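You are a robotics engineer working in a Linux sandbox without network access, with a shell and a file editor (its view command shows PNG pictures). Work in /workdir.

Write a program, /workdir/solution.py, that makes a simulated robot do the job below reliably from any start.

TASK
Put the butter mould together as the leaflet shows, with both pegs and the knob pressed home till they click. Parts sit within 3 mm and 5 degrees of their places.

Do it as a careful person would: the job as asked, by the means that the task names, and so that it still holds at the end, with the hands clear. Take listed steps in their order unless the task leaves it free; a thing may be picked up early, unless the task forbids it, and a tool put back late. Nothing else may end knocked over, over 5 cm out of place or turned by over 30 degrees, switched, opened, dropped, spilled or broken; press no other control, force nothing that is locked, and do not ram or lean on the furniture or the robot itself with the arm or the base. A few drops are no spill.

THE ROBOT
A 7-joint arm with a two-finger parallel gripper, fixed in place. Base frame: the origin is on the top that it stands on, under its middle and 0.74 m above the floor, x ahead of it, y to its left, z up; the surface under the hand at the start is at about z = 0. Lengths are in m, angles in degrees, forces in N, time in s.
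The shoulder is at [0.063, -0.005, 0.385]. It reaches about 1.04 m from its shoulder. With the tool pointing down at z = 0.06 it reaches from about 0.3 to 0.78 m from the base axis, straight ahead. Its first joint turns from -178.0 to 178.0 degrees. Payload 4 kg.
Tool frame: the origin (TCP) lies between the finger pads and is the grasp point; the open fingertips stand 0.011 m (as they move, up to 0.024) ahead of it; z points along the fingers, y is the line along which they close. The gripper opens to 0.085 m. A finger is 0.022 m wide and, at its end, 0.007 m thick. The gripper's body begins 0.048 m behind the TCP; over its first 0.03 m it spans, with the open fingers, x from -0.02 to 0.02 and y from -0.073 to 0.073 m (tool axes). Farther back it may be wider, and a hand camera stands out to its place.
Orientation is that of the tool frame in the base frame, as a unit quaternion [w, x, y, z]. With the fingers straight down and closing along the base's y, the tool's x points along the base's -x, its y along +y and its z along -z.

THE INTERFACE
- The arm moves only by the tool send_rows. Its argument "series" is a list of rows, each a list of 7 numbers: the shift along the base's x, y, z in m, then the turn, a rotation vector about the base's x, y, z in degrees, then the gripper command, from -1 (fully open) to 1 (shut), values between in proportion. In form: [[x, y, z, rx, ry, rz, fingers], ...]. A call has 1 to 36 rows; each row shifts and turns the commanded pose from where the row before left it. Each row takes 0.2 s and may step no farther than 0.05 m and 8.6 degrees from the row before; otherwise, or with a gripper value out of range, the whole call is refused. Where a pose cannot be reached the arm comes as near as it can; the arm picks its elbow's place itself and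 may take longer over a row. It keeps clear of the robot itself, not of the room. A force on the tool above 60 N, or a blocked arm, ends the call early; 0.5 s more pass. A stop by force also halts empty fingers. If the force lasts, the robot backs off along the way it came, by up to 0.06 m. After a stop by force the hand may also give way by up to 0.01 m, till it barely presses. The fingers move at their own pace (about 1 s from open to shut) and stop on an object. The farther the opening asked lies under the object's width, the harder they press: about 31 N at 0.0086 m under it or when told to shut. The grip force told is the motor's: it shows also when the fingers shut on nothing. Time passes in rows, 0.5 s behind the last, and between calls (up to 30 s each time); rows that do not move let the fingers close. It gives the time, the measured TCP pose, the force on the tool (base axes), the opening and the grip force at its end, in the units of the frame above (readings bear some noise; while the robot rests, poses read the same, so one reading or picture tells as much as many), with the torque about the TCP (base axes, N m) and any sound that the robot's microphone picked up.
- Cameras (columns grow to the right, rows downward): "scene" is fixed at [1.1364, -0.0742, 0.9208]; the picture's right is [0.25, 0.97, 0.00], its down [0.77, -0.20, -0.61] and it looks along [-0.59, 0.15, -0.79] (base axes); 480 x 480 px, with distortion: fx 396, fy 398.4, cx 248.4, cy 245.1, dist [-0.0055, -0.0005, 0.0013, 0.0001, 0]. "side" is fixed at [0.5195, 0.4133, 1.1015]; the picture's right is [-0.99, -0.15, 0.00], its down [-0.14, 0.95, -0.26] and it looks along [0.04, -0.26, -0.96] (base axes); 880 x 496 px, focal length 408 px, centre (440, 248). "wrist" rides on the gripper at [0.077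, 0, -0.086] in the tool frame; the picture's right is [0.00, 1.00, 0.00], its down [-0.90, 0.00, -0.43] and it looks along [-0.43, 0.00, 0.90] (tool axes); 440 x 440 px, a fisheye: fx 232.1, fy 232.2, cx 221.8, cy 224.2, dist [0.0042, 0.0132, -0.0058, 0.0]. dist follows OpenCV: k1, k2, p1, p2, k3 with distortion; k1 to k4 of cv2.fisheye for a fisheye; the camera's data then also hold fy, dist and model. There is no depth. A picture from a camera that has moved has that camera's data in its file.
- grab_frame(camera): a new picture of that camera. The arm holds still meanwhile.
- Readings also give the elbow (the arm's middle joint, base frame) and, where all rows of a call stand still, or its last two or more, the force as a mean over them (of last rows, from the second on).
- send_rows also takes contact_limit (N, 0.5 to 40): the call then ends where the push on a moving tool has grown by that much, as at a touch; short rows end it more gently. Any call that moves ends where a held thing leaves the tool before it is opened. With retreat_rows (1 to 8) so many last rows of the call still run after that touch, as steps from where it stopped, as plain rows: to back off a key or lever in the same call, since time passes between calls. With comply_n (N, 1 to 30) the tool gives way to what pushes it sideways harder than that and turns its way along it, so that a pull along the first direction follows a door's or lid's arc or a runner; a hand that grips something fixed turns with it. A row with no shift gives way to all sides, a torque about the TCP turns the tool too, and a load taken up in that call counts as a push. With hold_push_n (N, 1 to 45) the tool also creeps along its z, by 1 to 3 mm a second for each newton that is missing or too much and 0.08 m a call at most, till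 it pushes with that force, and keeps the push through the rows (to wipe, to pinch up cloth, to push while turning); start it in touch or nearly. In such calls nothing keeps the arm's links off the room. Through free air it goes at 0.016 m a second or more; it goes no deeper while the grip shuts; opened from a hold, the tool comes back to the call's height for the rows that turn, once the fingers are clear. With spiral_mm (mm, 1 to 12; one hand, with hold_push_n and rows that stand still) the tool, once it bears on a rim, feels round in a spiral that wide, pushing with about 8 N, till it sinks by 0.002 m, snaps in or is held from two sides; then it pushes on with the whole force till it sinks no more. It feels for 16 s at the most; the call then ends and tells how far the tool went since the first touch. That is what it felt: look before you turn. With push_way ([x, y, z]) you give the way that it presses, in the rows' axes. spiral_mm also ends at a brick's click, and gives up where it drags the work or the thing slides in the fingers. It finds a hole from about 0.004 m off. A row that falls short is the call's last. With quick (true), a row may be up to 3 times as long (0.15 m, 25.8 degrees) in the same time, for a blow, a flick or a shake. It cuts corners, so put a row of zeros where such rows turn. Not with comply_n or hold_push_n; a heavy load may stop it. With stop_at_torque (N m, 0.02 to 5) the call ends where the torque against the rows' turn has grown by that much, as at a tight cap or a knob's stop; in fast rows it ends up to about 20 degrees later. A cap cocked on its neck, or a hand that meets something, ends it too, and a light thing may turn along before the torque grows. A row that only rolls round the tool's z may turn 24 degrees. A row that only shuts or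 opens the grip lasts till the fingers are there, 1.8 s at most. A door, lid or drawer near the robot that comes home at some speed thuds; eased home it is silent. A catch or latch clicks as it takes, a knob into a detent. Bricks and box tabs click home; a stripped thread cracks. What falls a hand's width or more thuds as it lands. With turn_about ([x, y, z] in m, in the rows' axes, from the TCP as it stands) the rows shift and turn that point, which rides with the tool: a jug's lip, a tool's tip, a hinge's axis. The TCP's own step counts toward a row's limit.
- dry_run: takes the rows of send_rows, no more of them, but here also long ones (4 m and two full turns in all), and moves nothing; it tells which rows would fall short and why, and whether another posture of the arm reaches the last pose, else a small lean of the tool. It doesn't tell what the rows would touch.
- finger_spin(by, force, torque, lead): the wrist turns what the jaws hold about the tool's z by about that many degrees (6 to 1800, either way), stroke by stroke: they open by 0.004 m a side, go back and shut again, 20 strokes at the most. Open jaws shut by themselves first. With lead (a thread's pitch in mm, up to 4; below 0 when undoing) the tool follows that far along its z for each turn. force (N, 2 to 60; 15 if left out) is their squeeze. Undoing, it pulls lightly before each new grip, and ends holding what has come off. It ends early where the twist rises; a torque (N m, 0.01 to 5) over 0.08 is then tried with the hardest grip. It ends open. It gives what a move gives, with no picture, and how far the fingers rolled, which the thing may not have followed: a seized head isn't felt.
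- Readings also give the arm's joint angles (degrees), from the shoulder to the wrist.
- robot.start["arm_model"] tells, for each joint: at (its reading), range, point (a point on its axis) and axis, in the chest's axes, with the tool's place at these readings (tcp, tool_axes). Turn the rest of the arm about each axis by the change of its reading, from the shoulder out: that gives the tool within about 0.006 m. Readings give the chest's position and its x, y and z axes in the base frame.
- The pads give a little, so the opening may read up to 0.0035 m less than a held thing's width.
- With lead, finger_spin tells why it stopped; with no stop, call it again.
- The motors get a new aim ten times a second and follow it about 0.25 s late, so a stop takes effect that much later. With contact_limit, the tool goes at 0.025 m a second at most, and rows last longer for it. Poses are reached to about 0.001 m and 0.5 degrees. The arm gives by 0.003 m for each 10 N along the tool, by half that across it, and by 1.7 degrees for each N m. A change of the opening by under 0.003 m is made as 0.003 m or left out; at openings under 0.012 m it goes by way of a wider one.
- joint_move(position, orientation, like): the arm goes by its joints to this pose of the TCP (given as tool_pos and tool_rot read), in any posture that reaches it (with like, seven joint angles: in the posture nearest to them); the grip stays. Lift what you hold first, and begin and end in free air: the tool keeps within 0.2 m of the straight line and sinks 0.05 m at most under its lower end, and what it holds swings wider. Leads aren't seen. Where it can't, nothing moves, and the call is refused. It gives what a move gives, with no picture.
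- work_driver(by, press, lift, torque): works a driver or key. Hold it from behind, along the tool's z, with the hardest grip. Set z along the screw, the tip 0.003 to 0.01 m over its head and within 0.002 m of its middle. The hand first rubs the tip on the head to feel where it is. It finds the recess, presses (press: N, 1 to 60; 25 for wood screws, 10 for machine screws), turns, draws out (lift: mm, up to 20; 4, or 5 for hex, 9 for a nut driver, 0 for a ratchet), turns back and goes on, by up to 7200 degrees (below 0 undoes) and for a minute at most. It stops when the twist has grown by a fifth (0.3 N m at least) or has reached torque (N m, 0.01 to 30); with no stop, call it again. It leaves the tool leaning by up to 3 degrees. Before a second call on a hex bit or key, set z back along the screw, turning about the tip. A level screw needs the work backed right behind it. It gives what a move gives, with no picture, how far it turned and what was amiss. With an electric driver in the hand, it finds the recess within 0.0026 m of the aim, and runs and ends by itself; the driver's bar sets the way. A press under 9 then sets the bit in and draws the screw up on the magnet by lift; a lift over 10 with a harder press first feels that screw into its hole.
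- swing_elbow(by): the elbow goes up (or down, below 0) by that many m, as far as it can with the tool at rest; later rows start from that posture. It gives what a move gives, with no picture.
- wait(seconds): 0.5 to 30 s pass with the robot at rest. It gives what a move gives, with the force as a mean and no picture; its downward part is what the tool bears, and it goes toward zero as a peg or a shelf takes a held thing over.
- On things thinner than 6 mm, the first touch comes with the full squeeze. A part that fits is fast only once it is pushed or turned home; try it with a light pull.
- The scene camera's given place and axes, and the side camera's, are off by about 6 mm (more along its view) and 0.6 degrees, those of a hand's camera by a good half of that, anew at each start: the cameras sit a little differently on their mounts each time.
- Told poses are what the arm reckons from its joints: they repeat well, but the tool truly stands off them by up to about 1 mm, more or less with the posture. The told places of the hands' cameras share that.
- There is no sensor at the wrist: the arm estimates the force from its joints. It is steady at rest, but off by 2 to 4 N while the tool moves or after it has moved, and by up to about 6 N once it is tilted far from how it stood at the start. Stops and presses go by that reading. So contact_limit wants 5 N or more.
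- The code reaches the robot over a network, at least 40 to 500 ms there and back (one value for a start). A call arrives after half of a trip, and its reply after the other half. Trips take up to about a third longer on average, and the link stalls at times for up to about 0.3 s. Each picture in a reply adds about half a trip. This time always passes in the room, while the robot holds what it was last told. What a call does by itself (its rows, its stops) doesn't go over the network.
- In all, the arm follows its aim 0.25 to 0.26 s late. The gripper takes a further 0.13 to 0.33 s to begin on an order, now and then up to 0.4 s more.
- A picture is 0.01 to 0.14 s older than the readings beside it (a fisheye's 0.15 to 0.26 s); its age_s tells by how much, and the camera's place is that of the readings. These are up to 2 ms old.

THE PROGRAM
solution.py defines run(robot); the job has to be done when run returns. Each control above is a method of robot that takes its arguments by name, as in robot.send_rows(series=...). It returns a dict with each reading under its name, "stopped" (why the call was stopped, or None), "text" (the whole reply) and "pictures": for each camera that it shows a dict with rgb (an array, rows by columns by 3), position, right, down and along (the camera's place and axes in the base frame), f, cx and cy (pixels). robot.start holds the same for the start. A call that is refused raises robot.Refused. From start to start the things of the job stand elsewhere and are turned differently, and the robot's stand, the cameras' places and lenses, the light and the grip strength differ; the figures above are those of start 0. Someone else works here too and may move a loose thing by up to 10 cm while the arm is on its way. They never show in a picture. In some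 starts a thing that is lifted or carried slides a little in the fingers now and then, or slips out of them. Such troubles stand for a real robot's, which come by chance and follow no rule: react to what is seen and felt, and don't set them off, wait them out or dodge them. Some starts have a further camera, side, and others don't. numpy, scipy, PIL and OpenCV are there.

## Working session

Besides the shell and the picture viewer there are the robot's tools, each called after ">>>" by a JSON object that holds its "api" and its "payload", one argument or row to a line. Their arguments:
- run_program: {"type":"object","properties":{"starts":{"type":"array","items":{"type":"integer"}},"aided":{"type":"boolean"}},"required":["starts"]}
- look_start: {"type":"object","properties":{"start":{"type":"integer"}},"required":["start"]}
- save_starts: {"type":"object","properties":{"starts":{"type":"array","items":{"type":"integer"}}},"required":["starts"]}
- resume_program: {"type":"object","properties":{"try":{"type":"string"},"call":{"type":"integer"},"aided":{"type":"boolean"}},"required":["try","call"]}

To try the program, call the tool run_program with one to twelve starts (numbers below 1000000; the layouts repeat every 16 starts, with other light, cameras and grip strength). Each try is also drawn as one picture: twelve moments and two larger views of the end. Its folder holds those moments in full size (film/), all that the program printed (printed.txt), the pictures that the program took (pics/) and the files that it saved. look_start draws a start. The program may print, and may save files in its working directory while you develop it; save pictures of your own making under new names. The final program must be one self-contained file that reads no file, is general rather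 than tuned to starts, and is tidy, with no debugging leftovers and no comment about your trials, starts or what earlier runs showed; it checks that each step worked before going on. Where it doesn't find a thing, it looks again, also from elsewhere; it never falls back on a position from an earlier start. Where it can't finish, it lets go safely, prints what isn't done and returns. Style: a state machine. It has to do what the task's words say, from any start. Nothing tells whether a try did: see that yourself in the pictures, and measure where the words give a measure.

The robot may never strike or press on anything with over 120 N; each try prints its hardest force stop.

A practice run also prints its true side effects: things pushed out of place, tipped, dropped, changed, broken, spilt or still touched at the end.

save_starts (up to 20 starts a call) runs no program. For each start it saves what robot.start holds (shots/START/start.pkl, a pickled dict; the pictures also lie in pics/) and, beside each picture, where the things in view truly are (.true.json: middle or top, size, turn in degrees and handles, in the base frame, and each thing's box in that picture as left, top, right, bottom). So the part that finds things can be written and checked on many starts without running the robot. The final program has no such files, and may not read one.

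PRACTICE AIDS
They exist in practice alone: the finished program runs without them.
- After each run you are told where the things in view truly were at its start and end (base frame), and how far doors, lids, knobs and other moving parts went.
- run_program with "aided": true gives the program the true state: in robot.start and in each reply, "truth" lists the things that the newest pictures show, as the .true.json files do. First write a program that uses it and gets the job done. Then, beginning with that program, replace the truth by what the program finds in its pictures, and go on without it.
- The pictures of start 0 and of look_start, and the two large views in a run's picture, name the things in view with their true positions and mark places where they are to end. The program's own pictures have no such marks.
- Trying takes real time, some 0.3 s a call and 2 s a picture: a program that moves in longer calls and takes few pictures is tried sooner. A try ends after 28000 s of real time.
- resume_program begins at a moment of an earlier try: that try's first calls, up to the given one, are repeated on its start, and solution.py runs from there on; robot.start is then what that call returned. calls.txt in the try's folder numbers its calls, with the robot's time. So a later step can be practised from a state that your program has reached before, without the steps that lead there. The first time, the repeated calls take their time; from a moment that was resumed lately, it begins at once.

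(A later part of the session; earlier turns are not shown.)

```bash
cd /workdir && cat src/50_job.py
```

```text
# ---------------------------------------------------------------- the job

SURVEY = ((0.45, -45, 0.38), (0.52, -25, 0.38), (0.56, -5, 0.35), (0.45, 15, 0.33), (0.38, 40, 0.33), (0.36, 62, 0.33),
          (0.38, 84, 0.33))
PATIENCE = 15


class Job:
    """The state machine: each state is a method that does one thing, checks it, and gives the next state."""

    def __init__(self, robot):
        self.robot, self.arm = robot, Arm(robot)
        self.camera, self.world = Camera(robot.start["pictures"]["wrist"], self.arm.measured), World()
        self.planner = Planner(self.world, self.arm.kinematics)
        self.done, self.visits = 0, collections.Counter()
        self.step = self.part = self.plan = self.stance = self.views = None
        self.grip = self.likeness = self.goal = None
        self.early, self.entry = 0.0, np.zeros(3)
        self.shunned, self.spots = [], []
        self.misses, self.dropped = 0, False

    def run(self):
        state = self.survey
        while state:
            self.visits[state.__name__] += 1
            state = self.give_up() if self.visits[state.__name__] > PATIENCE else state()

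    # ---- looking

    def picture(self):
        shot = self.robot.grab_frame(camera="wrist")["pictures"]["wrist"]
        view = View(shot, self.camera, self.arm.measured[:3, 3], self.arm.width)
        return view if self.world.edges is None else self.world.screen(view)

    def vantage(self, p, distance, aside=0.0, yaw=0.0, pitch=0.0):
        """A free tool pose from which the camera sees p at about this distance, turned so if it can be."""
        azimuth = heading(p - self.arm.kinematics.shoulder)
        options = []
        for more, swing, lean in itertools.product((0, 0.04, 0.08), (0, 45, -45, 90, -90), (0, 15, -15, 30)):
            R = tool_pose((0, 0, 0), azimuth + 180 + yaw + swing, pitch + lean)[:3, :3]
            T = pose(R, p - R @ (self.camera.nominal[:3, 3] + (distance + more) * unit((-0.15, aside, 1))))
            options.append((self.arm.kinematics.strain(T) + more / 0.02 + abs(swing) / 45 + abs(lean) / 20, T))
        for cost, T in sorted(options, key=lambda option: option[0]):
            if np.isfinite(cost) and self.planner.clearance([T], SPAN) > 0.02:
                return T
        return None

    def look_from(self, poses):
        return [self.picture() for T in poses if T is not None and self.travel(T)]

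    def look_at(self, p, distance=0.19):
        """Two views of a spot, from either side; each new look at it is taken from somewhere else."""
        yaw = (0, 40, -40, 80, -80)[(self.visits["locate"] - 1) % 5]
        return self.look_from([self.vantage(p, distance, aside, yaw) for aside in (-0.28, 0.28)])

    def look_round(self):
        """Views of the whole table, from a little elsewhere each time."""
        by = (0, 1, -1)[(self.visits["survey"] + self.visits["search"] - 1) % 3]
        return self.look_from([self.arm.kinematics.outward(radius + 0.05 * by, azimuth + 8 * by, height)
                               for radius, azimuth, height in SURVEY])

    def sight_part(self, view, doubt):
        """Follows the part's slides in the fingers and tells whether it slid; with `doubt` its seat is fitted anew."""
        kind, seat = self.part.kind, inv(self.grip)
        pads = (fingertip(self.plan.width) - 8 * MM) * Z
        slide = self.likeness.slide(view, pads)
        if slide is not None:
            seat = slide @ seat
            self.likeness = Likeness(view, kind, seat)
        if doubt:
            leeway = spread(0.25 * doubt, 0.15, 0.15 * doubt, 0.15, 0.2 * doubt, 0.3)
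            seat = fit(kind.shape, seat, [view.from_hand()], [], frame_at(pads), leeway, (3 + doubt / 2, 3, 2.5, 2.5))[0]
        self.grip, self.part.T = inv(seat), self.arm.measured @ seat
        return slide is not None

    def sight_hole(self, view):
        """Where the yoke's hole for the peg is, counted from its proper place."""
        yoke = self.world.mould.T @ next(step.T for step in STEPS if step.kind is YOKE)
        T, support = max((fit(YOKE.shape, yoke @ spin(Z, degrees), [view], [self.part], yoke,
                              spread(1, 1, 0.05, 0.02, 0.02, 1), (6, 5, 4, 3, 2.5, 2.5)) for degrees in (0, 2, -2)),
                         key=lambda found: found[1])
        hole = np.r_[self.step.T[:2, 3], 12 * MM]
        return (apply(T, hole) - apply(yoke, hole)) * (1, 1, 0) * (support > 0.35)

    # ---- moving

    def holding(self):
        return self.grip is not None and -5 * MM < self.arm.width - self.plan.width < 4 * MM

    def in_place(self, T):
        distance, degrees = self.step.kind.apart(T, self.world.mould.T @ self.step.T)
        return distance < 2.4 * MM and degrees < (1.5 if self.step.kind is YOKE else 4)

    def travel(self, T):
        """Takes the hand, with what it holds, to T by a safe way."""
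        arm = self.arm
        points, but = hand(round(arm.width / MM))[1][::2], []
        if self.grip is not None:
            points, but = np.r_[points, apply(inv(self.grip), self.part.kind.skin[::3])], [self.part]
        if arm.kinematics.solve(T) is None:
            return False
        up, postures, over = self.planner.route(arm.aim, arm.joints, T, points, *but)
        there = apart(arm.aim, up)[0] < 2 * MM or arm.line(up, 0.025)
        for q in postures:
            there = there and arm.swing(over if q is postures[-1] else arm.kinematics.forward(q), q)
        return there and arm.follow([T] if postures else [over, T], 0.025)

    def hover(self, height):
        """The tool pose that holds the part this high over its place."""
        return self.world.mould.T @ shift(z=height) @ self.goal @ self.grip

    def height(self):
        """How high over its place the held part stands."""
        return self.arm.measured[2, 3] - self.hover(0)[2, 3]

    def lower(self, height, aside):
        """Lets the part down, this far to one side of its place, till it is at the height or meets something."""
        self.arm.line(moved(self.hover(self.height()), aside), 1.6 * MM)
        self.arm.line(moved(self.hover(height), aside), 1.6 * MM, contact_limit=8)
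        return self.height()

    def thread(self, height, aside, enough):
        """Lowers a round part, and tries round about till it is low enough."""
        hops = ring(1.3, 0, 6) if self.misses % 2 == 0 else ring(2.5, 0, 8)
        reached = self.lower(height, aside)
        for hop in hops * MM:
            if reached < enough or not self.holding():
                break
            self.arm.rise(2.5 * MM)
            reached = self.lower(height, aside + hop)
        return reached < enough

    def let_go(self, opening):
        arm = self.arm
        self.part.T = arm.measured @ inv(self.grip)
        arm.jaws(opening)
        self.grip = None
        arm.line(arm.aim @ shift(z=-BACK), 8 * MM)
        arm.jaws(SPAN)

    # ---- states

    def survey(self):
        """Looks over the table and finds the mould and the parts."""
        arm, world, camera = self.arm, self.world, self.camera
        arm.rise(max(0.4 - arm.aim[2, 3], 0), 0.02)
        views = self.look_round()
        if len(views) < 3:
            return self.survey
        camera.learn_colour(views)
        chart = Chart(views, world.LOW, world.HIGH, 6 * MM)
        world.learn_table(chart)
        world.find(world.leaflet, chart)
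        views = [world.screen(view) for view in views]
        world.mould.T = None
        world.find(world.mould, world.chart(views))
        if world.mould.T is None:
            return self.survey
        world.mould.T = calibrate(camera, BASE.shape, world.mould.T, views)
        chart = world.chart(views)
        world.find_boards(chart)
        for part in world.loose:
            part.T = None
        for part in world.loose:
            world.find(part, chart)
        return self.calibrate

    def calibrate(self):
        """Looks at the base from all round, to learn just where it stands and how the camera sits on the hand."""
        mould, mount = self.world.mould, self.camera.mount
        views = self.look_from([self.vantage(mould.middle, 0.2, 0, yaw, pitch)
                                for yaw, pitch in ((-120, 0), (-80, 35), (-20, -30), (20, 0), (80, 35), (120, 0))])
        T = calibrate(self.camera, BASE.shape, mould.T, views, height=0.7)
        steady = spread(0.3, 0.3, 0.1, 0.05, 0.05, 0.2)
        if len(views) > 2 and min(fit(BASE.shape, T, [view], [], T, steady, (3, 3))[1] for view in views) > 0.4:
            self.arm.set_datum(T[2, 3])
            mould.T = moved(T, -T[2, 3] * Z)
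            return self.begin_step
        self.camera.mount = mount
        return self.calibrate if self.world.sight_mould(views[-1:]) else self.survey

    def begin_step(self):
        if self.done == len(STEPS):
            return self.finish
        self.visits.clear()
        self.step, self.shunned, self.spots, self.dropped = STEPS[self.done], [], [], False
        return self.choose

    def choose(self):
        self.part = min((part for part in self.world.loose if part.kind is self.step.kind),
                        key=lambda part: np.inf if part.T is None else np.linalg.norm(part.middle[:2]))
        return self.search if self.part.T is None else self.locate

    def locate(self):
        """Takes a close look at the part where it was last seen."""
        part, spot = self.part, self.part.middle
        self.views = self.look_at(spot)
        score = self.world.track(part, self.views, closely=True, anyhow=self.dropped) if self.views else 0.0
        if score < SURE:
            self.spots.append(part.middle)
            return self.inspect
        return self.locate if np.linalg.norm(part.middle - spot) > 0.04 else self.assess

    def inspect(self):
        """Looks from all round at the spot where the part should be, to find it there however it lies."""
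        world, part, spot = self.world, self.part, self.spots[-1][:2]
        by_mould = np.linalg.norm(spot - world.mould.middle[:2]) < 0.12
        spot = np.r_[spot, 0.055 if by_mould else 0.02]
        self.views = self.look_from([self.vantage(spot, 0.21, 0.38 * aside, 0, 21 * pitch)
                                     for aside, pitch, _ in ring(1, 0, 6) @ turn(Z, 25 * self.visits["inspect"])])
        guesses, part.T = [] if part.T is None else [part.T], None
        if len(self.views) < 3:
            return self.search
        if world.mould.distance(spot) < 0.08:
            world.sight_mould(self.views)
            guesses += [world.mould.T @ step.T for step in STEPS[self.done:] if step.kind is part.kind]
        world.sight_boards(self.views, spot)
        if world.recognise(part, self.views, spot, guesses) < LIKELY:
            return self.search
        if np.linalg.norm(part.middle[:2] - spot[:2]) > 0.06:
            self.spots.append(part.middle)
            return self.inspect
        return self.assess

    def assess(self):
        """Sees whether the part is in its place already; if not, notes what lies round it."""
        world, part, step = self.world, self.part, self.step
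        if world.mould.distance(part.middle) < part.kind.radius + 0.04:
            world.sight_mould(self.views)
        if part.kind is step.kind:
            rise = part.middle[2] - apply(step.T, step.kind.middle)[2]
            if step.clicks and 1.5 * MM < rise < step.depth - 4 * MM and self.in_place(moved(part.T, -rise * Z)):
                return self.press
            if self.in_place(part.T):
                return self.press if step.clicks and not self.visits["press"] else self.end_step
        world.sight_boards(self.views, part.middle)
        for other in world.loose:
            if other is not part and other.T is not None and other.distance(part.middle) < part.kind.radius + 0.04:
                world.track(other, self.views)
        return self.plan_grip

    def search(self):
        """Looks over the whole table for the parts that are not where they were."""
        world, views = self.world, self.look_round()
        if not views:
            return self.search
        chart = world.chart(views)
        for part in world.loose:
            if part.T is not None and world.judge(part.kind, part.T, views, NEARBY, but=[part])[0] < 0.6:
                part.T = None
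        for part in sorted(world.loose, key=lambda part: part is self.part):
            if part.T is None:
                world.find(part, chart, anyhow=part is self.part)
        if self.part.T is not None and all(np.linalg.norm(self.part.middle[:2] - p[:2]) > 0.03 for p in self.spots):
            return self.locate
        self.part.T = None
        self.spots.append(world.suspect(self.part.kind, chart, self.spots))
        return self.inspect

    def plan_grip(self):
        self.plan = self.planner.choose_grip(self.part, self.step, self.shunned)
        return self.approach if self.plan else self.make_room

    def make_room(self):
        """Turns to the neighbour that is most in the way of a part that can't be taken."""
        world, part = self.world, self.part
        near = [other for other in world.loose
                if other is not part and other.T is not None and other.distance(part.middle) < part.kind.radius + 0.04]
        for other in sorted(near, key=lambda other: other.distance(apply(part.T, part.kind.skin)).min()):
            if self.visits["make_room"] > 1 and self.planner.choose_grip(other, self.step):
                self.part = other
                break
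        return self.locate

    def approach(self):
        """Brings the hand before the part, and makes sure that the part is still there."""
        world, part, plan = self.world, self.part, self.plan
        if not self.travel(plan.tool @ shift(z=-BACK)):
            self.shunned.append(plan.grip)
            return self.locate
        view, others = self.picture(), world.near(part.middle, part.kind.radius + 0.08, part)
        T, support = fit(part.kind.shape, part.T, [view], [other for other in others if other.kind.colour != "slate"],
                         frame_at(part.middle), spread(1, 1, 0.03, 0.02, 0.02, 1), (6, 5, 4, 3, 2.5, 2.5))
        by_mould = world.mould.distance(apply(T, part.kind.skin)).min() < 0.015
        colour = max(colour_match(part.kind, T, [view], others), 0.55 * by_mould)
        if support + colour < LIKELY or part.kind.apart(T, part.T)[0] > 3.5 * MM:
            self.shunned += [plan.grip] * (self.visits["approach"] > 1)
            return self.locate
        self.plan, part.T = plan._replace(tool=T @ inv(part.T) @ plan.tool), T
        return self.grasp

    def grasp(self):
        arm, plan = self.arm, self.plan
        arm.jaws(plan.opening)
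        there = arm.line(plan.tool @ shift(z=-0.045)) and arm.line(plan.tool, 3 * MM, contact_limit=8)
        if there or np.linalg.norm(arm.measured[:3, 3] - plan.tool[:3, 3]) < 1.5 * MM:
            arm.jaws(0)
            self.grip = plan.grip
            if self.holding():
                return self.lift
            self.grip = None
            arm.jaws(plan.opening)
        self.shunned.append(plan.grip)
        arm.line(plan.tool @ shift(z=-BACK), 8 * MM)
        arm.jaws(SPAN)
        return self.locate

    def lift(self):
        arm = self.arm
        self.likeness, self.misses = Likeness(self.picture(), self.part.kind, inv(self.grip)), 0
        if not (arm.rise(0.024, 4 * MM) and arm.rise(0.05) and self.holding()):
            return self.recover
        self.sight_part(self.picture(), doubt=3 if self.dropped else 1)
        return self.carry

    def carry(self):
        """Takes the part to high over its place if the grip will do there, and else turns to laying it down."""
        mould, step, targets = self.world.mould, self.step, self.plan.targets
        ways = self.planner.ways(self.part, step)
        for targets in itertools.chain([targets] * (len(targets.poses) > targets.final), ways):
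            self.stance = self.planner.put(self.part, self.grip, self.plan.width, targets)
            if self.stance.tool is not None:
                break
        else:
            return self.give_up
        if self.stance.target >= targets.final:
            return self.lay_down
        release = inv(targets.mould) @ self.stance.tool @ inv(self.grip)
        self.early = apply(release, step.kind.middle)[2] - apply(step.T, step.kind.middle)[2]
        self.goal = shift(z=-self.early) @ release
        overhead = mould.kind.corners[:, 2].max() - step.T[2, 3]
        return self.align if self.travel(self.hover(max(step.depth + 0.045, overhead + 0.02))) else self.recover

    def align(self):
        """Comes down over the place by stages, looking each time at the part in the fingers and at the mould."""
        arm, world, step = self.arm, self.world, self.step
        for above in (0.025, 0.009, 0.004):
            if not self.holding():
                return self.recover
            view, before = self.picture(), world.mould.T
            slid = self.sight_part(view, doubt=3 if self.misses and above > 0.02 else 0)
            if not world.sight_mould([view]):
                return self.seek_mould
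            if slid or apart(before, world.mould.T)[0] > 8 * MM:
                return self.carry
            if step.kind is PEG and above > 0.005:
                self.entry = self.sight_hole(view)
            if not arm.line(self.hover(step.depth + above), 8 * MM):
                return self.recover
        return self.insert

    def seek_mould(self):
        """Looks for the mould from high above, with the part in the hand."""
        world = self.world
        views = self.look_from([self.vantage(world.mould.middle, 0.3, aside, 40 * self.visits["seek_mould"] - 60)
                                for aside in (-0.3, 0.3)])
        if not self.holding():
            return self.recover
        for view in views:
            view.clear &= ~view.silhouette(self.part.kind.shape.pieces, view.tool @ inv(self.grip), 3)
        self.part.T = self.arm.measured @ inv(self.grip)
        return self.carry if views and world.sight_mould(views) else self.seek_mould

    def insert(self):
        """Lets the part down into its place, feeling for the way where it catches."""
        arm, step, centre = self.arm, self.step, np.zeros(3)
        arm.clicked = False
        bottom = self.early or -3 * MM
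        enough = max(self.early, {PEG: 12 * MM, KNOB: 6 * MM}.get(step.kind, 0)) + 2.5 * MM
        if step.kind is PEG:
            inside = (self.thread(step.depth - 8 * MM, self.entry, step.depth - 6 * MM)
                      and self.thread(bottom, centre, enough))
        elif step.kind.round:
            inside = self.thread(bottom, centre, enough)
        else:
            if self.lower(bottom, centre) > enough and self.holding():
                arm.push_down(10, spiral_mm=3)
                if enough < self.height() < step.depth - 3 * MM:
                    self.lower(bottom, centre)
            inside = self.height() < enough
        if not self.holding():
            return self.recover
        if inside:
            return self.release
        self.misses += 1
        arm.rise(step.depth + 0.04 - self.height(), 5 * MM)
        return self.align if self.misses % 3 else self.put_aside

    def release(self):
        """Centres a part that has play in its place, and lets go."""
        if self.step.kind in (PLUNGER, YOKE):
            height = max(min(self.height(), 0.5 * MM) + 0.5 * MM, self.early)
            for _ in range(2):
                self.arm.line(self.hover(height), 1 * MM)
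        self.let_go(self.stance.opening)
        return self.press if self.step.clicks else self.check

    def press(self):
        """Presses the part home with the shut fingertips, harder and harder till it clicks."""
        arm, step, mould = self.arm, self.step, self.world.mould
        top = apply(mould.T @ step.T, (0, 0, step.kind.corners[:, 2].max() + fingertip(0)))
        tools = [tool_pose(top, heading(mould.T[:3, 0]) + yaw) for yaw in range(0, 360, 30)]
        tool = min(tools, key=lambda T: arm.kinematics.strain(T) + crowding(self.planner.clearance([T], 0, self.part))
                   + 0.002 * angle(T[:3, 0], arm.aim[:3, 0]))
        if not self.travel(moved(tool, 0.05 * Z)):
            return self.press
        arm.jaws(0)
        arm.line(moved(tool, 0.022 * Z))
        arm.line(moved(tool, -0.03 * Z), 1.5 * MM, contact_limit=20)
        for force in (30, 45, 45):
            if not arm.clicked:
                arm.push_down(force)
        for height in (0.03, 0.05):
            arm.line(moved(tool, height * Z), 8 * MM)
        arm.jaws(SPAN)
        return self.check

    def check(self):
        """Looks whether the part sits in its place; in doubt it is looked at more closely."""
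        world, step, part = self.world, self.step, self.part
        view = self.picture()
        world.sight_mould([view])
        goal = world.mould.T @ step.T
        T, support = fit(step.kind.shape, goal, [view], [world.mould], frame_at(apply(goal, step.kind.middle)),
                         spread(1, 1, 0.5, 0.7, 0.7, 1), (6, 5, 4, 3, 2.5, 2.5))
        part.T = T
        if step.clicks and not self.arm.clicked and self.visits["press"] < 2:
            return self.press
        if self.arm.clicked or support > 0.4 and self.in_place(T):
            return self.end_step
        self.dropped = True
        self.spots.append(part.middle)
        return self.inspect

    def end_step(self):
        self.world.build_in(self.part, self.step)
        self.done += 1
        return self.begin_step

    def put_aside(self):
        """Chooses where to lay a part that won't go into its place as it is held."""
        self.stance = self.planner.put(self.part, self.grip, self.plan.width, self.planner.aside(self.part))
        return self.carry if self.stance.tool is None else self.lay_down

    def lay_down(self):
        """Lays the part on a free spot of the table, to take it up anew or to have it out of the way."""
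        arm, stance = self.arm, self.stance
        if not (self.travel(moved(stance.tool, 0.03 * Z)) and self.holding()):
            return self.recover
        arm.line(moved(stance.tool, -3 * MM * Z), 2 * MM, contact_limit=6)
        self.let_go(stance.opening)
        self.dropped = True
        return self.locate if self.part.kind is self.step.kind else self.choose

    def recover(self):
        """Goes on after a move that fell short, or looks for a part that has left the fingers."""
        arm, part = self.arm, self.part
        part.T = arm.measured @ inv(self.grip)
        arm.jaws(0)
        if self.holding():
            arm.rise(0.02)
            return self.carry if self.visits["recover"] % 3 else self.put_aside
        self.spots.append(part.middle)
        self.grip, self.dropped, part.T = None, True, None
        clear = moved(arm.aim, 0.06 * Z)
        if not arm.line(clear, 0.01):
            arm.line(clear, 0.01)
        arm.jaws(SPAN)
        return self.inspect

    def finish(self):
        self.arm.rise(0.08)
        print("The butter mould is put together.")

    def give_up(self):
        """Sets down what the hand holds, clears the hand, and tells what is left to do."""
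        arm = self.arm
        if self.holding():
            stance = self.planner.put(self.part, self.grip, self.plan.width, self.planner.aside(self.part))
            if stance.tool is not None:
                self.travel(moved(stance.tool, 0.03 * Z))
            arm.rise(-arm.aim[2, 3], 4 * MM, contact_limit=6)
            self.let_go(self.plan.opening)
        arm.rise(0.08)
        print("Not done:", ", ".join(step.kind.name for step in STEPS[self.done:]))


def run(robot):
    Job(robot).run()
```

```bash
cd /workdir && cat src/10_geom.py src/20_parts.py
```

```text
import collections
import copy
import functools
import itertools

import cv2
import numpy as np
from scipy import linalg, ndimage
from scipy.spatial import ConvexHull, cKDTree
from scipy.spatial.transform import Rotation

MM = 1e-3
X, Y, Z = np.eye(3)


# ---------------------------------------------------------------- poses (4 x 4 matrices)

def pose(R=None, p=(0, 0, 0)):
    T = np.eye(4)
    if R is not None:
        T[:3, :3] = R
    T[:3, 3] = p
    return T


def turn(axis, degrees):
    return cv2.Rodrigues(np.radians(degrees) * np.asarray(axis, float))[0]


def spin(axis, degrees):
    return pose(turn(axis, degrees))


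def shift(x=0.0, y=0.0, z=0.0):
    return pose(None, (x, y, z))


def moved(T, by):
    return pose(T[:3, :3], T[:3, 3] + by)


def inv(T):
    return pose(T[:3, :3].T, -T[:3, :3].T @ T[:3, 3])


def apply(T, P):
    return np.asarray(P, float) @ T[:3, :3].T + T[:3, 3]


def unit(v):
    v = np.asarray(v, float)
    return v / np.maximum(np.linalg.norm(v, axis=-1, keepdims=True), 1e-12)


def rotvec(R):
    return Rotation.from_matrix(R).as_rotvec()


def step_pose(d):
    return pose(Rotation.from_rotvec(d[3:]).as_matrix(), d[:3])


def pose_step(T):
    return np.r_[T[:3, 3], rotvec(T[:3, :3])]


def between(A, B, share):
    """The pose that lies this share of the way from A to B."""
    R = Rotation.from_rotvec(share * rotvec(B[:3, :3] @ A[:3, :3].T)).as_matrix()
    return pose(R @ A[:3, :3], A[:3, 3] + share * (B[:3, 3] - A[:3, 3]))


def apart(A, B):
    """The distance and the angle between two poses."""
    return np.linalg.norm(A[:3, 3] - B[:3, 3]), np.degrees(np.linalg.norm(rotvec(A[:3, :3] @ B[:3, :3].T)))


def frame_at(p):
    return pose(None, p)


def heading(v):
    return float(np.degrees(np.arctan2(v[1], v[0])))


def angle(a, b):
    return float(np.degrees(np.arccos(np.clip(unit(a) @ unit(b), -1, 1))))


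def wrap(degrees, period=360.0):
    return (degrees + period / 2) % period - period / 2


def aligning(a, b):
    """The least rotation that takes direction a to direction b."""
    axis = np.cross(a, b)
    if np.linalg.norm(axis) < 1e-9:
        axis = np.cross(a, X if abs(a[0]) < 0.9 else Y)
    return turn(unit(axis), angle(a, b))


# ---------------------------------------------------------------- shapes (given in mm, kept in m)

def thinned(points, gap):
    """The points, less those that lie within `gap` of an earlier one that is kept."""
    keep, tree = np.ones(len(points), bool), cKDTree(points)
    for i in range(len(points)):
        if keep[i]:
            keep[tree.query_ball_point(points[i], gap)] = False
            keep[i] = True
    return points[keep]


class Piece:
    """A convex solid."""

    def __init__(self, corners):
        self.corners = np.asarray(corners, float) * MM
        self.planes = np.unique(ConvexHull(self.corners).equations.round(7), axis=0)
        self.centre = (self.corners.min(0) + self.corners.max(0)) / 2
        self.radius = np.linalg.norm(self.corners - self.centre, axis=1).max()

    def distance(self, P):
        return (P @ self.planes[:, :3].T + self.planes[:, 3]).max(-1)

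    def outline(self):
        return self.corners if self.radius < 0.05 else self.skin(self.radius / 4)

    def skin(self, spacing):
        """Points about `spacing` apart all over the solid, its corners among them."""
        points = [self.corners]
        for a, b, c in self.corners[ConvexHull(self.corners).simplices]:
            n = int(max(np.linalg.norm([b - a, c - a, c - b], axis=1)) / spacing * 1.5) + 1
            i, j = np.triu_indices(n + 1)
            points.append(a + np.outer(i, b - a) / n + np.outer(n - j, c - a) / n)
        points = np.concatenate(points)
        rank = (np.abs(points @ self.planes[:, :3].T + self.planes[:, 3]) < 1e-6).sum(1)
        return thinned(points[np.argsort(-rank, kind="stable")], 0.75 * spacing)

    def hides(self, P, eye, slack):
        """Which of the points the solid hides from the eye."""
        hidden = np.zeros(len(P), bool)
        ray = eye - P
        t = np.clip(((self.centre - P) * ray).sum(1) / (ray * ray).sum(1), 0, 1)
        near = np.linalg.norm(P + t[:, None] * ray - self.centre, axis=1) < self.radius + abs(slack)
        if near.any():
            out = P[near] @ self.planes[:, :3].T + self.planes[:, 3] + slack
            rate = ray[near] @ self.planes[:, :3].T
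            at = -out / np.where(np.abs(rate) < 1e-12, 1e-12, rate)
            enter = np.where(rate <= -1e-12, at, 0).max(1, initial=0)
            leave = np.where(rate > -1e-12, at, 1).min(1, initial=1)
            hidden[near] = enter < leave
        return hidden


def ring(r, z, n, at=(0, 0)):
    a = np.arange(n) * 2 * np.pi / n
    return np.c_[at[0] + r * np.cos(a), at[1] + r * np.sin(a), np.full(n, float(z))]


class Shape:
    """A union of convex pieces, with the edges by which a camera can follow it; `inlay` has its thin bright lines."""

    def __init__(self, spacing=2.5):
        self.spacing = spacing
        self.pieces, self.smooth, self.inlay = [], [], None
        self.points, self.tangents = np.zeros((0, 3)), np.zeros((0, 3))

    def line(self, a, b):
        a, b = np.array(a, float), np.array(b, float)
        length = np.linalg.norm(b - a)
        if length > 3.5:
            t = np.linspace(1.7, length - 1.7, max(1, round((length - 3.4) / self.spacing) + 1)) / length
            self.points = np.r_[self.points, (a + t[:, None] * (b - a)) * MM]
            self.tangents = np.r_[self.tangents, np.tile(unit(b - a), (len(t), 1))]
        return self

    def loop(self, corners):
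        for a, b in zip(corners, np.roll(corners, -1, axis=0)):
            self.line(a, b)
        return self

    def rectangle(self, x0, x1, y0, y1, z):
        return self.loop([(x0, y0, z), (x1, y0, z), (x1, y1, z), (x0, y1, z)])

    def circle(self, r, z, at=(0, 0)):
        n = max(20, round(2 * np.pi * r / self.spacing))
        self.points = np.r_[self.points, ring(r, z, n, at) * MM]
        self.tangents = np.r_[self.tangents, np.cross(Z, ring(1, 0, n))]
        return self

    def solid(self, x0, x1, y0, y1, z0, z1):
        self.pieces.append(Piece(list(itertools.product((x0, x1), (y0, y1), (z0, z1)))))
        return self

    def box(self, x0, x1, y0, y1, z0, z1, foot=True):
        self.solid(x0, x1, y0, y1, z0, z1).rectangle(x0, x1, y0, y1, z1)
        if foot:
            self.rectangle(x0, x1, y0, y1, z0)
        for x, y in itertools.product((x0, x1), (y0, y1)):
            self.line((x, y, z0), (x, y, z1))
        return self

    def lathe(self, profile):
        """A convex turned piece round z; the profile lists (radius, height)."""
        self.pieces.append(Piece(np.concatenate([ring(r, z, 16) for r, z in profile])))
        self.smooth.append(np.concatenate([ring(r, z, 48) for r, z in profile]) * MM)
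        return self

    def tube(self, inner, profile):
        """A turned piece with a bore, made of sectors."""
        rings = np.array([ring(r, z, 16) for r, z in profile + [(inner, profile[0][1]), (inner, profile[-1][1])]])
        self.pieces += [Piece(np.r_[rings[:, k - 1], rings[:, k]]) for k in range(16)]
        self.smooth.append(np.concatenate([ring(r, z, 48) for r, z in profile]) * MM)
        return self.circle(inner, profile[0][1]).circle(inner, profile[-1][1])

    def add(self, other, T):
        for piece in other.pieces:
            self.pieces.append(Piece(apply(T, piece.corners) / MM))
        self.smooth += [apply(T, cloud) for cloud in other.smooth]
        self.points = np.r_[self.points, apply(T, other.points)]
        self.tangents = np.r_[self.tangents, other.tangents @ T[:3, :3].T]
        return self

    def hides(self, P, eye, slack):
        hidden = np.zeros(len(P), bool)
        for piece in self.pieces:
            hidden |= piece.hides(P, eye, slack)
        return hidden

    def distance(self, P):
        return np.min([piece.distance(P) for piece in self.pieces], axis=0)

    def skin(self, spacing):
        spacing = max(spacing, max(piece.radius for piece in self.pieces) / 16)
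        points = np.concatenate([piece.skin(spacing) for piece in self.pieces])
        return points[self.distance(points) > -0.1 * MM]

    def flesh(self, low, high):
        """Points spread evenly through the inside."""
        points = np.random.default_rng(0).uniform(low, high, (3000, 3))
        return points[self.distance(points) < 0][:300]

    def contour(self, eye):
        """Points and tangents of the edges and outlines that the eye sees (shape's own frame)."""
        P, T = [self.points], [self.tangents]
        for cloud in self.smooth:
            view = aligning(unit(cloud.mean(0) - eye), Z)
            q = (cloud - eye) @ view.T
            flat = q[:, :2] / q[:, 2:] * np.linalg.norm(cloud.mean(0) - eye)
            order = ConvexHull(flat).vertices
            order = np.r_[order, order[0]]
            run = np.r_[0, np.cumsum(np.linalg.norm(np.diff(flat[order], axis=0), axis=1))]
            s = np.arange(0, run[-1], 0.6 * self.spacing * MM)
            along = lambda u: np.stack([np.interp(u % run[-1], run, c) for c in cloud[order].T], 1)
            P.append(along(s))
            T.append(unit(along(s + 0.5 * MM) - along(s - 0.5 * MM)))
        P, T = np.concatenate(P), np.concatenate(T)
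        seen = ~self.hides(P, eye, 0.15 * MM)
        return P[seen], T[seen]
# ---------------------------------------------------------------- the things of the job

class Kind:
    """What is known of a sort of thing: shape, colour, how it can lie and where the jaws can take it.

    `rests` are the directions of its own frame that may point up, the usual ones first; it may be laid down on the
    first `steady` of them. `holds` are (closing axis, width, point between the pads, awkwardness). `flips` are the
    axes of half turns about its middle that leave it as it was; a `round` thing is the same at any turn about its z.
    `dyed` is the body that shows the colour, where that is not the whole shape.
    """

    def __init__(self, name, shape, colour, rests=(Z,), steady=1, holds=(), flips=(), round=False, dyed=None):
        self.name, self.shape, self.colour, self.holds, self.round = name, shape, colour, holds, round
        self.steady, self.dyed = steady, (dyed or shape).pieces
        self.corners = np.concatenate([piece.corners for piece in shape.pieces])
        self.middle = (self.corners.min(0) + self.corners.max(0)) / 2
        self.half = self.corners.max(0) - self.middle
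        self.radius = np.linalg.norm(self.corners - self.middle, axis=1).max()
        self.skin = shape.skin(5 * MM if self.radius > 0.03 else 3 * MM)
        self.flesh = shape.flesh(self.corners.min(0), self.corners.max(0))
        self.flips = [np.eye(4)] + [shift(*self.middle) @ spin(axis, 180) @ shift(*-self.middle) for axis in flips]
        turns = range(0, 360, 15) if round else [0]
        self.symmetries = np.array([flip @ spin(Z, degrees) for flip in self.flips for degrees in turns])
        self.rests = []
        for up in rests:
            T = pose(aligning(unit(up), Z))
            self.rests.append(moved(T, -np.r_[apply(T, self.middle)[:2], apply(T, self.corners)[:, 2].min()]))

    def apart(self, A, B):
        """The distance and the angle between two poses, leaving out what makes no difference to the thing."""
        return (np.linalg.norm(apply(A, self.middle) - apply(B, self.middle)),
                min(angle(A[:3, 2], (B @ flip)[:3, 2]) if self.round else apart(A, B @ flip)[1] for flip in self.flips))


class Thing:
    """One thing in the room; T is its pose, or None while it is not found."""

    def __init__(self, kind, T=None):
        self.kind, self.T = kind, T

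    @property
    def middle(self):
        return apply(self.T, self.kind.middle)

    def distance(self, P):
        return self.kind.shape.distance(apply(inv(self.T), P))


def holds(axis, width, awkwardness, x=0, y=0, z=0):
    """Holds of one sort at every combination of these places (mm)."""
    return [(axis, width, point, awkwardness) for point in itertools.product(*map(np.atleast_1d, (x, y, z)))]


def base_shape():
    shape = Shape().box(-119.7, 119.7, -74.9, 74.9, 0, 19, foot=False).box(-109.75, 109.75, -54.8, 54.8, 19, 32)
    shape.rectangle(-30.6, 30.6, -14.3, 14.3, 32)
    for k in (-1, 1):
        shape.rectangle(-75.3, 75.3, k * 25.6, k * 38.3, 32)
        shape.box(k * 96 - 10.8, k * 96 + 10.8, -10.8, 10.8, 32, 90).circle(3.9, 90, (k * 96, 0))
    return shape


def wall_shape(length, height, notch, root, notches_up):
    inner, outer = notch
    level = (lambda z: z) if notches_up else (lambda z: height - z)
    half = [(length, 0), (length, height), (outer, height), (outer, root), (inner, root), (inner, height)]
    outline = [(x, level(z)) for x, z in half] + [(-x, level(z)) for x, z in half[::-1]]
    shape = Shape()
    for y in (-5.9, 5.9):
        shape.loop([(x, y, z) for x, z in outline])
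    for x, z in outline:
        shape.line((x, -5.9, z), (x, 5.9, z))
    shape.solid(-length, length, -5.9, 5.9, level(0), level(root)).solid(-inner, inner, -5.9, 5.9, 0, height)
    return shape.solid(outer, length, -5.9, 5.9, 0, height).solid(-length, -outer, -5.9, 5.9, 0, height)


def block_shape():
    shape = Shape().box(-49.4, 49.4, -25.4, 25.4, 8, 20).solid(-30, 30, -14, 14, 0, 8)
    shape.inlay = Shape().solid(-49.4, 49.4, -25.4, 25.4, 8, 20)
    for k in (-1, 1):
        shape.inlay.line((-43, k * 21.25, 20), (43, k * 21.25, 20)).line((k * 45.4, -19, 20), (k * 45.4, 19, 20))
    return shape


def board_shape():
    shape = Shape().box(-120, 120, -120, 120, 0, 8, foot=False).add(PEG_HOLDER, np.eye(4))
    return shape.solid(-65, -55, 54, 118, 8, 16).solid(55, 65, 54, 118, 8, 16)


def rack_shape():
    shape = Shape().box(-90, 90, -110, 110, 0, 8, foot=False)
    for slot, side in itertools.product((-81, -27, 27, 81), (-9.5, 9.5)):
        shape.solid(-21, 21, slot + side - 2, slot + side + 2, 8, 18)
    return shape


def leaflet_shape():
    shape = Shape(10).loop([(-210, -96, 0), (210, -96, 0), (210, 39, 265), (-210, 39, 265)])
    shape.pieces.append(Piece([(x, y, z) for x in (-210, 210) for y, z in ((-96, 0), (39, 265), (96, 0))]))
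    return shape


PEG_HOLDER = Shape().box(-110, -20, -100, -70, 8, 26, foot=False).circle(4.5, 26, (-90, -85)).circle(4.5, 26, (-40, -85))
PLINTH = Shape().solid(-110, 110, -55, 55, 19, 32)
BASE = Kind("base", base_shape(), "wood", flips=[Z], dyed=PLINTH)
RACK = Kind("slotted board", rack_shape(), "slate", flips=[Z], dyed=Shape().solid(-90, 90, -110, 110, 0, 8))
BOARD = Kind("butter board", board_shape(), "slate", dyed=Shape().solid(-120, 120, -120, 120, 0, 8))
STAND = Kind("robot's stand", Shape().solid(-100, 121, -140, 209, 60, 98).solid(-100, 140, -90, 90, 0, 60)
             .solid(-85, -15, 115, 185, 0, 900), "slate")
LEAFLET = Kind("leaflet", leaflet_shape(), "white")
BLOCK = Kind("carved block", block_shape(), "carved", rests=[Z, -Z, X, Y], steady=3, flips=[Z],
             holds=holds(Y, 51, 0, z=14) + holds(Y, 51, 1, x=(-25, 25), z=14) + holds(Y, 51, 2, x=(-28, 28), z=(8.5, 18))
             + holds(Z, 20, 3, x=(-22, 22), y=(-8, 8), z=10))
LONG_SIDE = Kind("long side", wall_shape(74.6, 64, (49.4, 62.6), 34.5, True), "beech", rests=[Z, Y, X, -Z], steady=3,
                 flips=[Z], holds=holds(Y, 12, 0, z=50) + holds(Y, 12, 1, z=14) + holds(Y, 12, 2, x=(-35, 35), z=50)
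                 + holds(Y, 12, 2, x=(-55, 55), z=20) + holds(Z, 64, 1, x=(-35, 0, 35), z=32)
                 + holds(Z, 64, 2, x=(-36, 36), y=(-5.5, 5.5), z=32))
SHORT_END = Kind("short end", wall_shape(51.5, 58, (25.3, 38.8), 28, False), "beech", rests=[Z, Y, X, -Z], steady=3,
                 flips=[Z], holds=holds(Y, 12, 0, z=46) + holds(Y, 12, 1, z=14) + holds(Y, 12, 2, x=(-36, -14, 14, 36), z=44)
                 + holds(Y, 12, 3, x=(-20, 20), z=16) + holds(Z, 58, 1, x=(-14, 0, 14), z=29)
                 + holds(Z, 58, 2, x=(-14, 14), y=(-5.5, 5.5), z=29))
PLUNGER = Kind("plunger", Shape().box(-49.4, 49.4, -25.4, 25.4, 0, 10).lathe([(8, 10), (8, 75), (7, 76)])
               .lathe([(5, 76), (5, 86), (4, 87)]), "beech", rests=[Z, (0, 1, -0.27), (1, 0, -0.58)], steady=3, flips=[Z],
               holds=holds(X, 16, 0, z=62) + holds(Y, 16, 0, z=62) + holds(X, 16, 2, y=(-3, 0, 3), z=48)
               + holds(Y, 16, 2, z=48) + holds(Y, 51, 4, x=(-30, 30), z=5))
YOKE = Kind("yoke", Shape().box(-109.8, 109.8, -24.9, 24.9, 0, 12).circle(8.1, 12).circle(8.1, 0)
            .circle(4, 12, (96, 0)).circle(4, 12, (-96, 0)).circle(4, 0, (96, 0)).circle(4, 0, (-96, 0)), "beech",
            rests=[Z, Y], flips=[X, Y, Z],
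            holds=holds(Y, 50, 0, z=6) + holds(Y, 50, 2, x=(-25, 25), z=6) + holds(Y, 50, 6, x=(-50, 50), z=6)
            + holds(Z, 12, 2, x=22, y=(0, 12), z=6))
PEG = Kind("peg", Shape(1.5).lathe([(2.6, 0), (4, 2.5), (4, 27.8)]).lathe([(9, 27.8), (9, 40.2), (6, 44.4)]).circle(6, 44.4),
           "walnut", rests=[X, Z, -Z], round=True, holds=holds(Y, 18, 0, z=34) + holds(Y, 8, 3, z=14) + holds(Z, 45, 2, z=22.2))
COLLAR = Kind("collar", Shape(2).tube(8.5, [(15.2, 0), (15.9, 0.7), (15.9, 11.3), (15.2, 12)]), "brass",
              rests=[Z, (0.42, 0, 1), X], flips=[X], round=True, dyed=Shape().lathe([(15.9, 0), (15.9, 12)]),
              holds=holds(Y, 32, 0, z=6) + holds(Z, 12, 2, z=6))
KNOB = Kind("knob", Shape(2).lathe([(12.8, 0), (12.8, 12)]).lathe([(10.7, 1), (17.7, 14.3), (17.7, 23.6), (9.5, 28.6), (1, 29)]),
            "walnut", rests=[Z, X, -Z, (1, 0, 0.34)], steady=2, round=True,
            holds=holds(Y, 35.4, 0, z=18) + holds(Z, 29, 3, z=14.5))


class Step:
    """A step of the leaflet: a part, its place on the base (mm, degrees) and how far it slides down to it (mm).

    It may be let go any of `early` mm short of its place. A part that `clicks` is then pressed home.
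    """

    def __init__(self, kind, place, depth, yaw=0, early=(0,), clicks=False):
        self.kind, self.depth, self.early, self.clicks = kind, depth * MM, np.array(early) * MM, clicks
        self.T = frame_at(np.array(place) * MM) @ spin(Z, yaw)


STEPS = [Step(BLOCK, (0, 0, 26), 6, early=(0, 1.5, 3)),
         Step(LONG_SIDE, (0, -32, 26), 18), Step(LONG_SIDE, (0, 32, 26), 18),
         Step(SHORT_END, (-56, 0, 32), 58, yaw=90), Step(SHORT_END, (56, 0, 32), 58, yaw=90),
         Step(PLUNGER, (0, 0, 46), 44),
         Step(YOKE, (0, 0, 90), 43, early=(0, 5)),
         Step(PEG, (-96, 0, 74.2), 27.8, early=(0, 4, 8, 11, 14), clicks=True),
         Step(PEG, (96, 0, 74.2), 27.8, early=(0, 4, 8, 11, 14), clicks=True),
         Step(COLLAR, (0, 0, 102), 31, early=(0, 4, 8, 13)),
         Step(KNOB, (0, 0, 122), 11, clicks=True)]


# ---------------------------------------------------------------- the hand

SPAN = 0.0853


def fingertip(opening):
    """How far the fingertips stand ahead of the TCP."""
    return np.sqrt(0.0575 ** 2 - (0.037 - (SPAN - opening) / 2) ** 2) - 0.033


@functools.lru_cache(maxsize=None)
def hand(opening_mm):
    """The gripper in the tool frame: its shape, points all over it, its camera and wrist, and each point's berth."""
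    u, t = opening_mm / 2, fingertip(opening_mm * MM) / MM
    outlines = [(11, [(u, t), (u + 7, t), (u + 7, t - 38), (u, t - 38)]),
                (14, [(u + 6, t - 12), (u + 13, t - 14), (u + 31, t - 45), (u + 31, t - 57), (u + 2, t - 51)]),
                (20, [(u + 1, t - 40), (u + 14, t - 40), (6, -80), (20, -84)]),
                (14, [(u + 17, t - 51), (u + 32, t - 51), (u / 4 + 60, -u / 2 - 72), (30, -92), (24, -75)])]
    shape = Shape()
    for half, outline in outlines:
        for side in (-1, 1):
            shape.pieces.append(Piece([(x, side * y, z) for x in (-half, half) for y, z in outline]))
    shape.pieces.append(Piece([(x * a, y * b, z) for a, b, z in ((22, 40, -60), (38, 43, -95), (40, 43, -150))
                               for x in (-1, 1) for y in (-1, 1)]))
    sight = copy.deepcopy(shape)
    shape.lathe([(50, -330), (50, -150)]).solid(30, 115, -24, 24, -130, -72).solid(30, 88, -48, 48, -185, -135)
    skin = [piece.skin(spacing * MM) for piece, spacing in zip(shape.pieces, [3.5] * 2 + [7] * 2 + [14] * 5 + [22] * 3)]
    berth = np.repeat([0] * 2 + [1] * 2 + [3] * 4 + [6] + [10] * 3, [len(points) for points in skin]) * MM
    return sight, np.concatenate(skin), berth
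```

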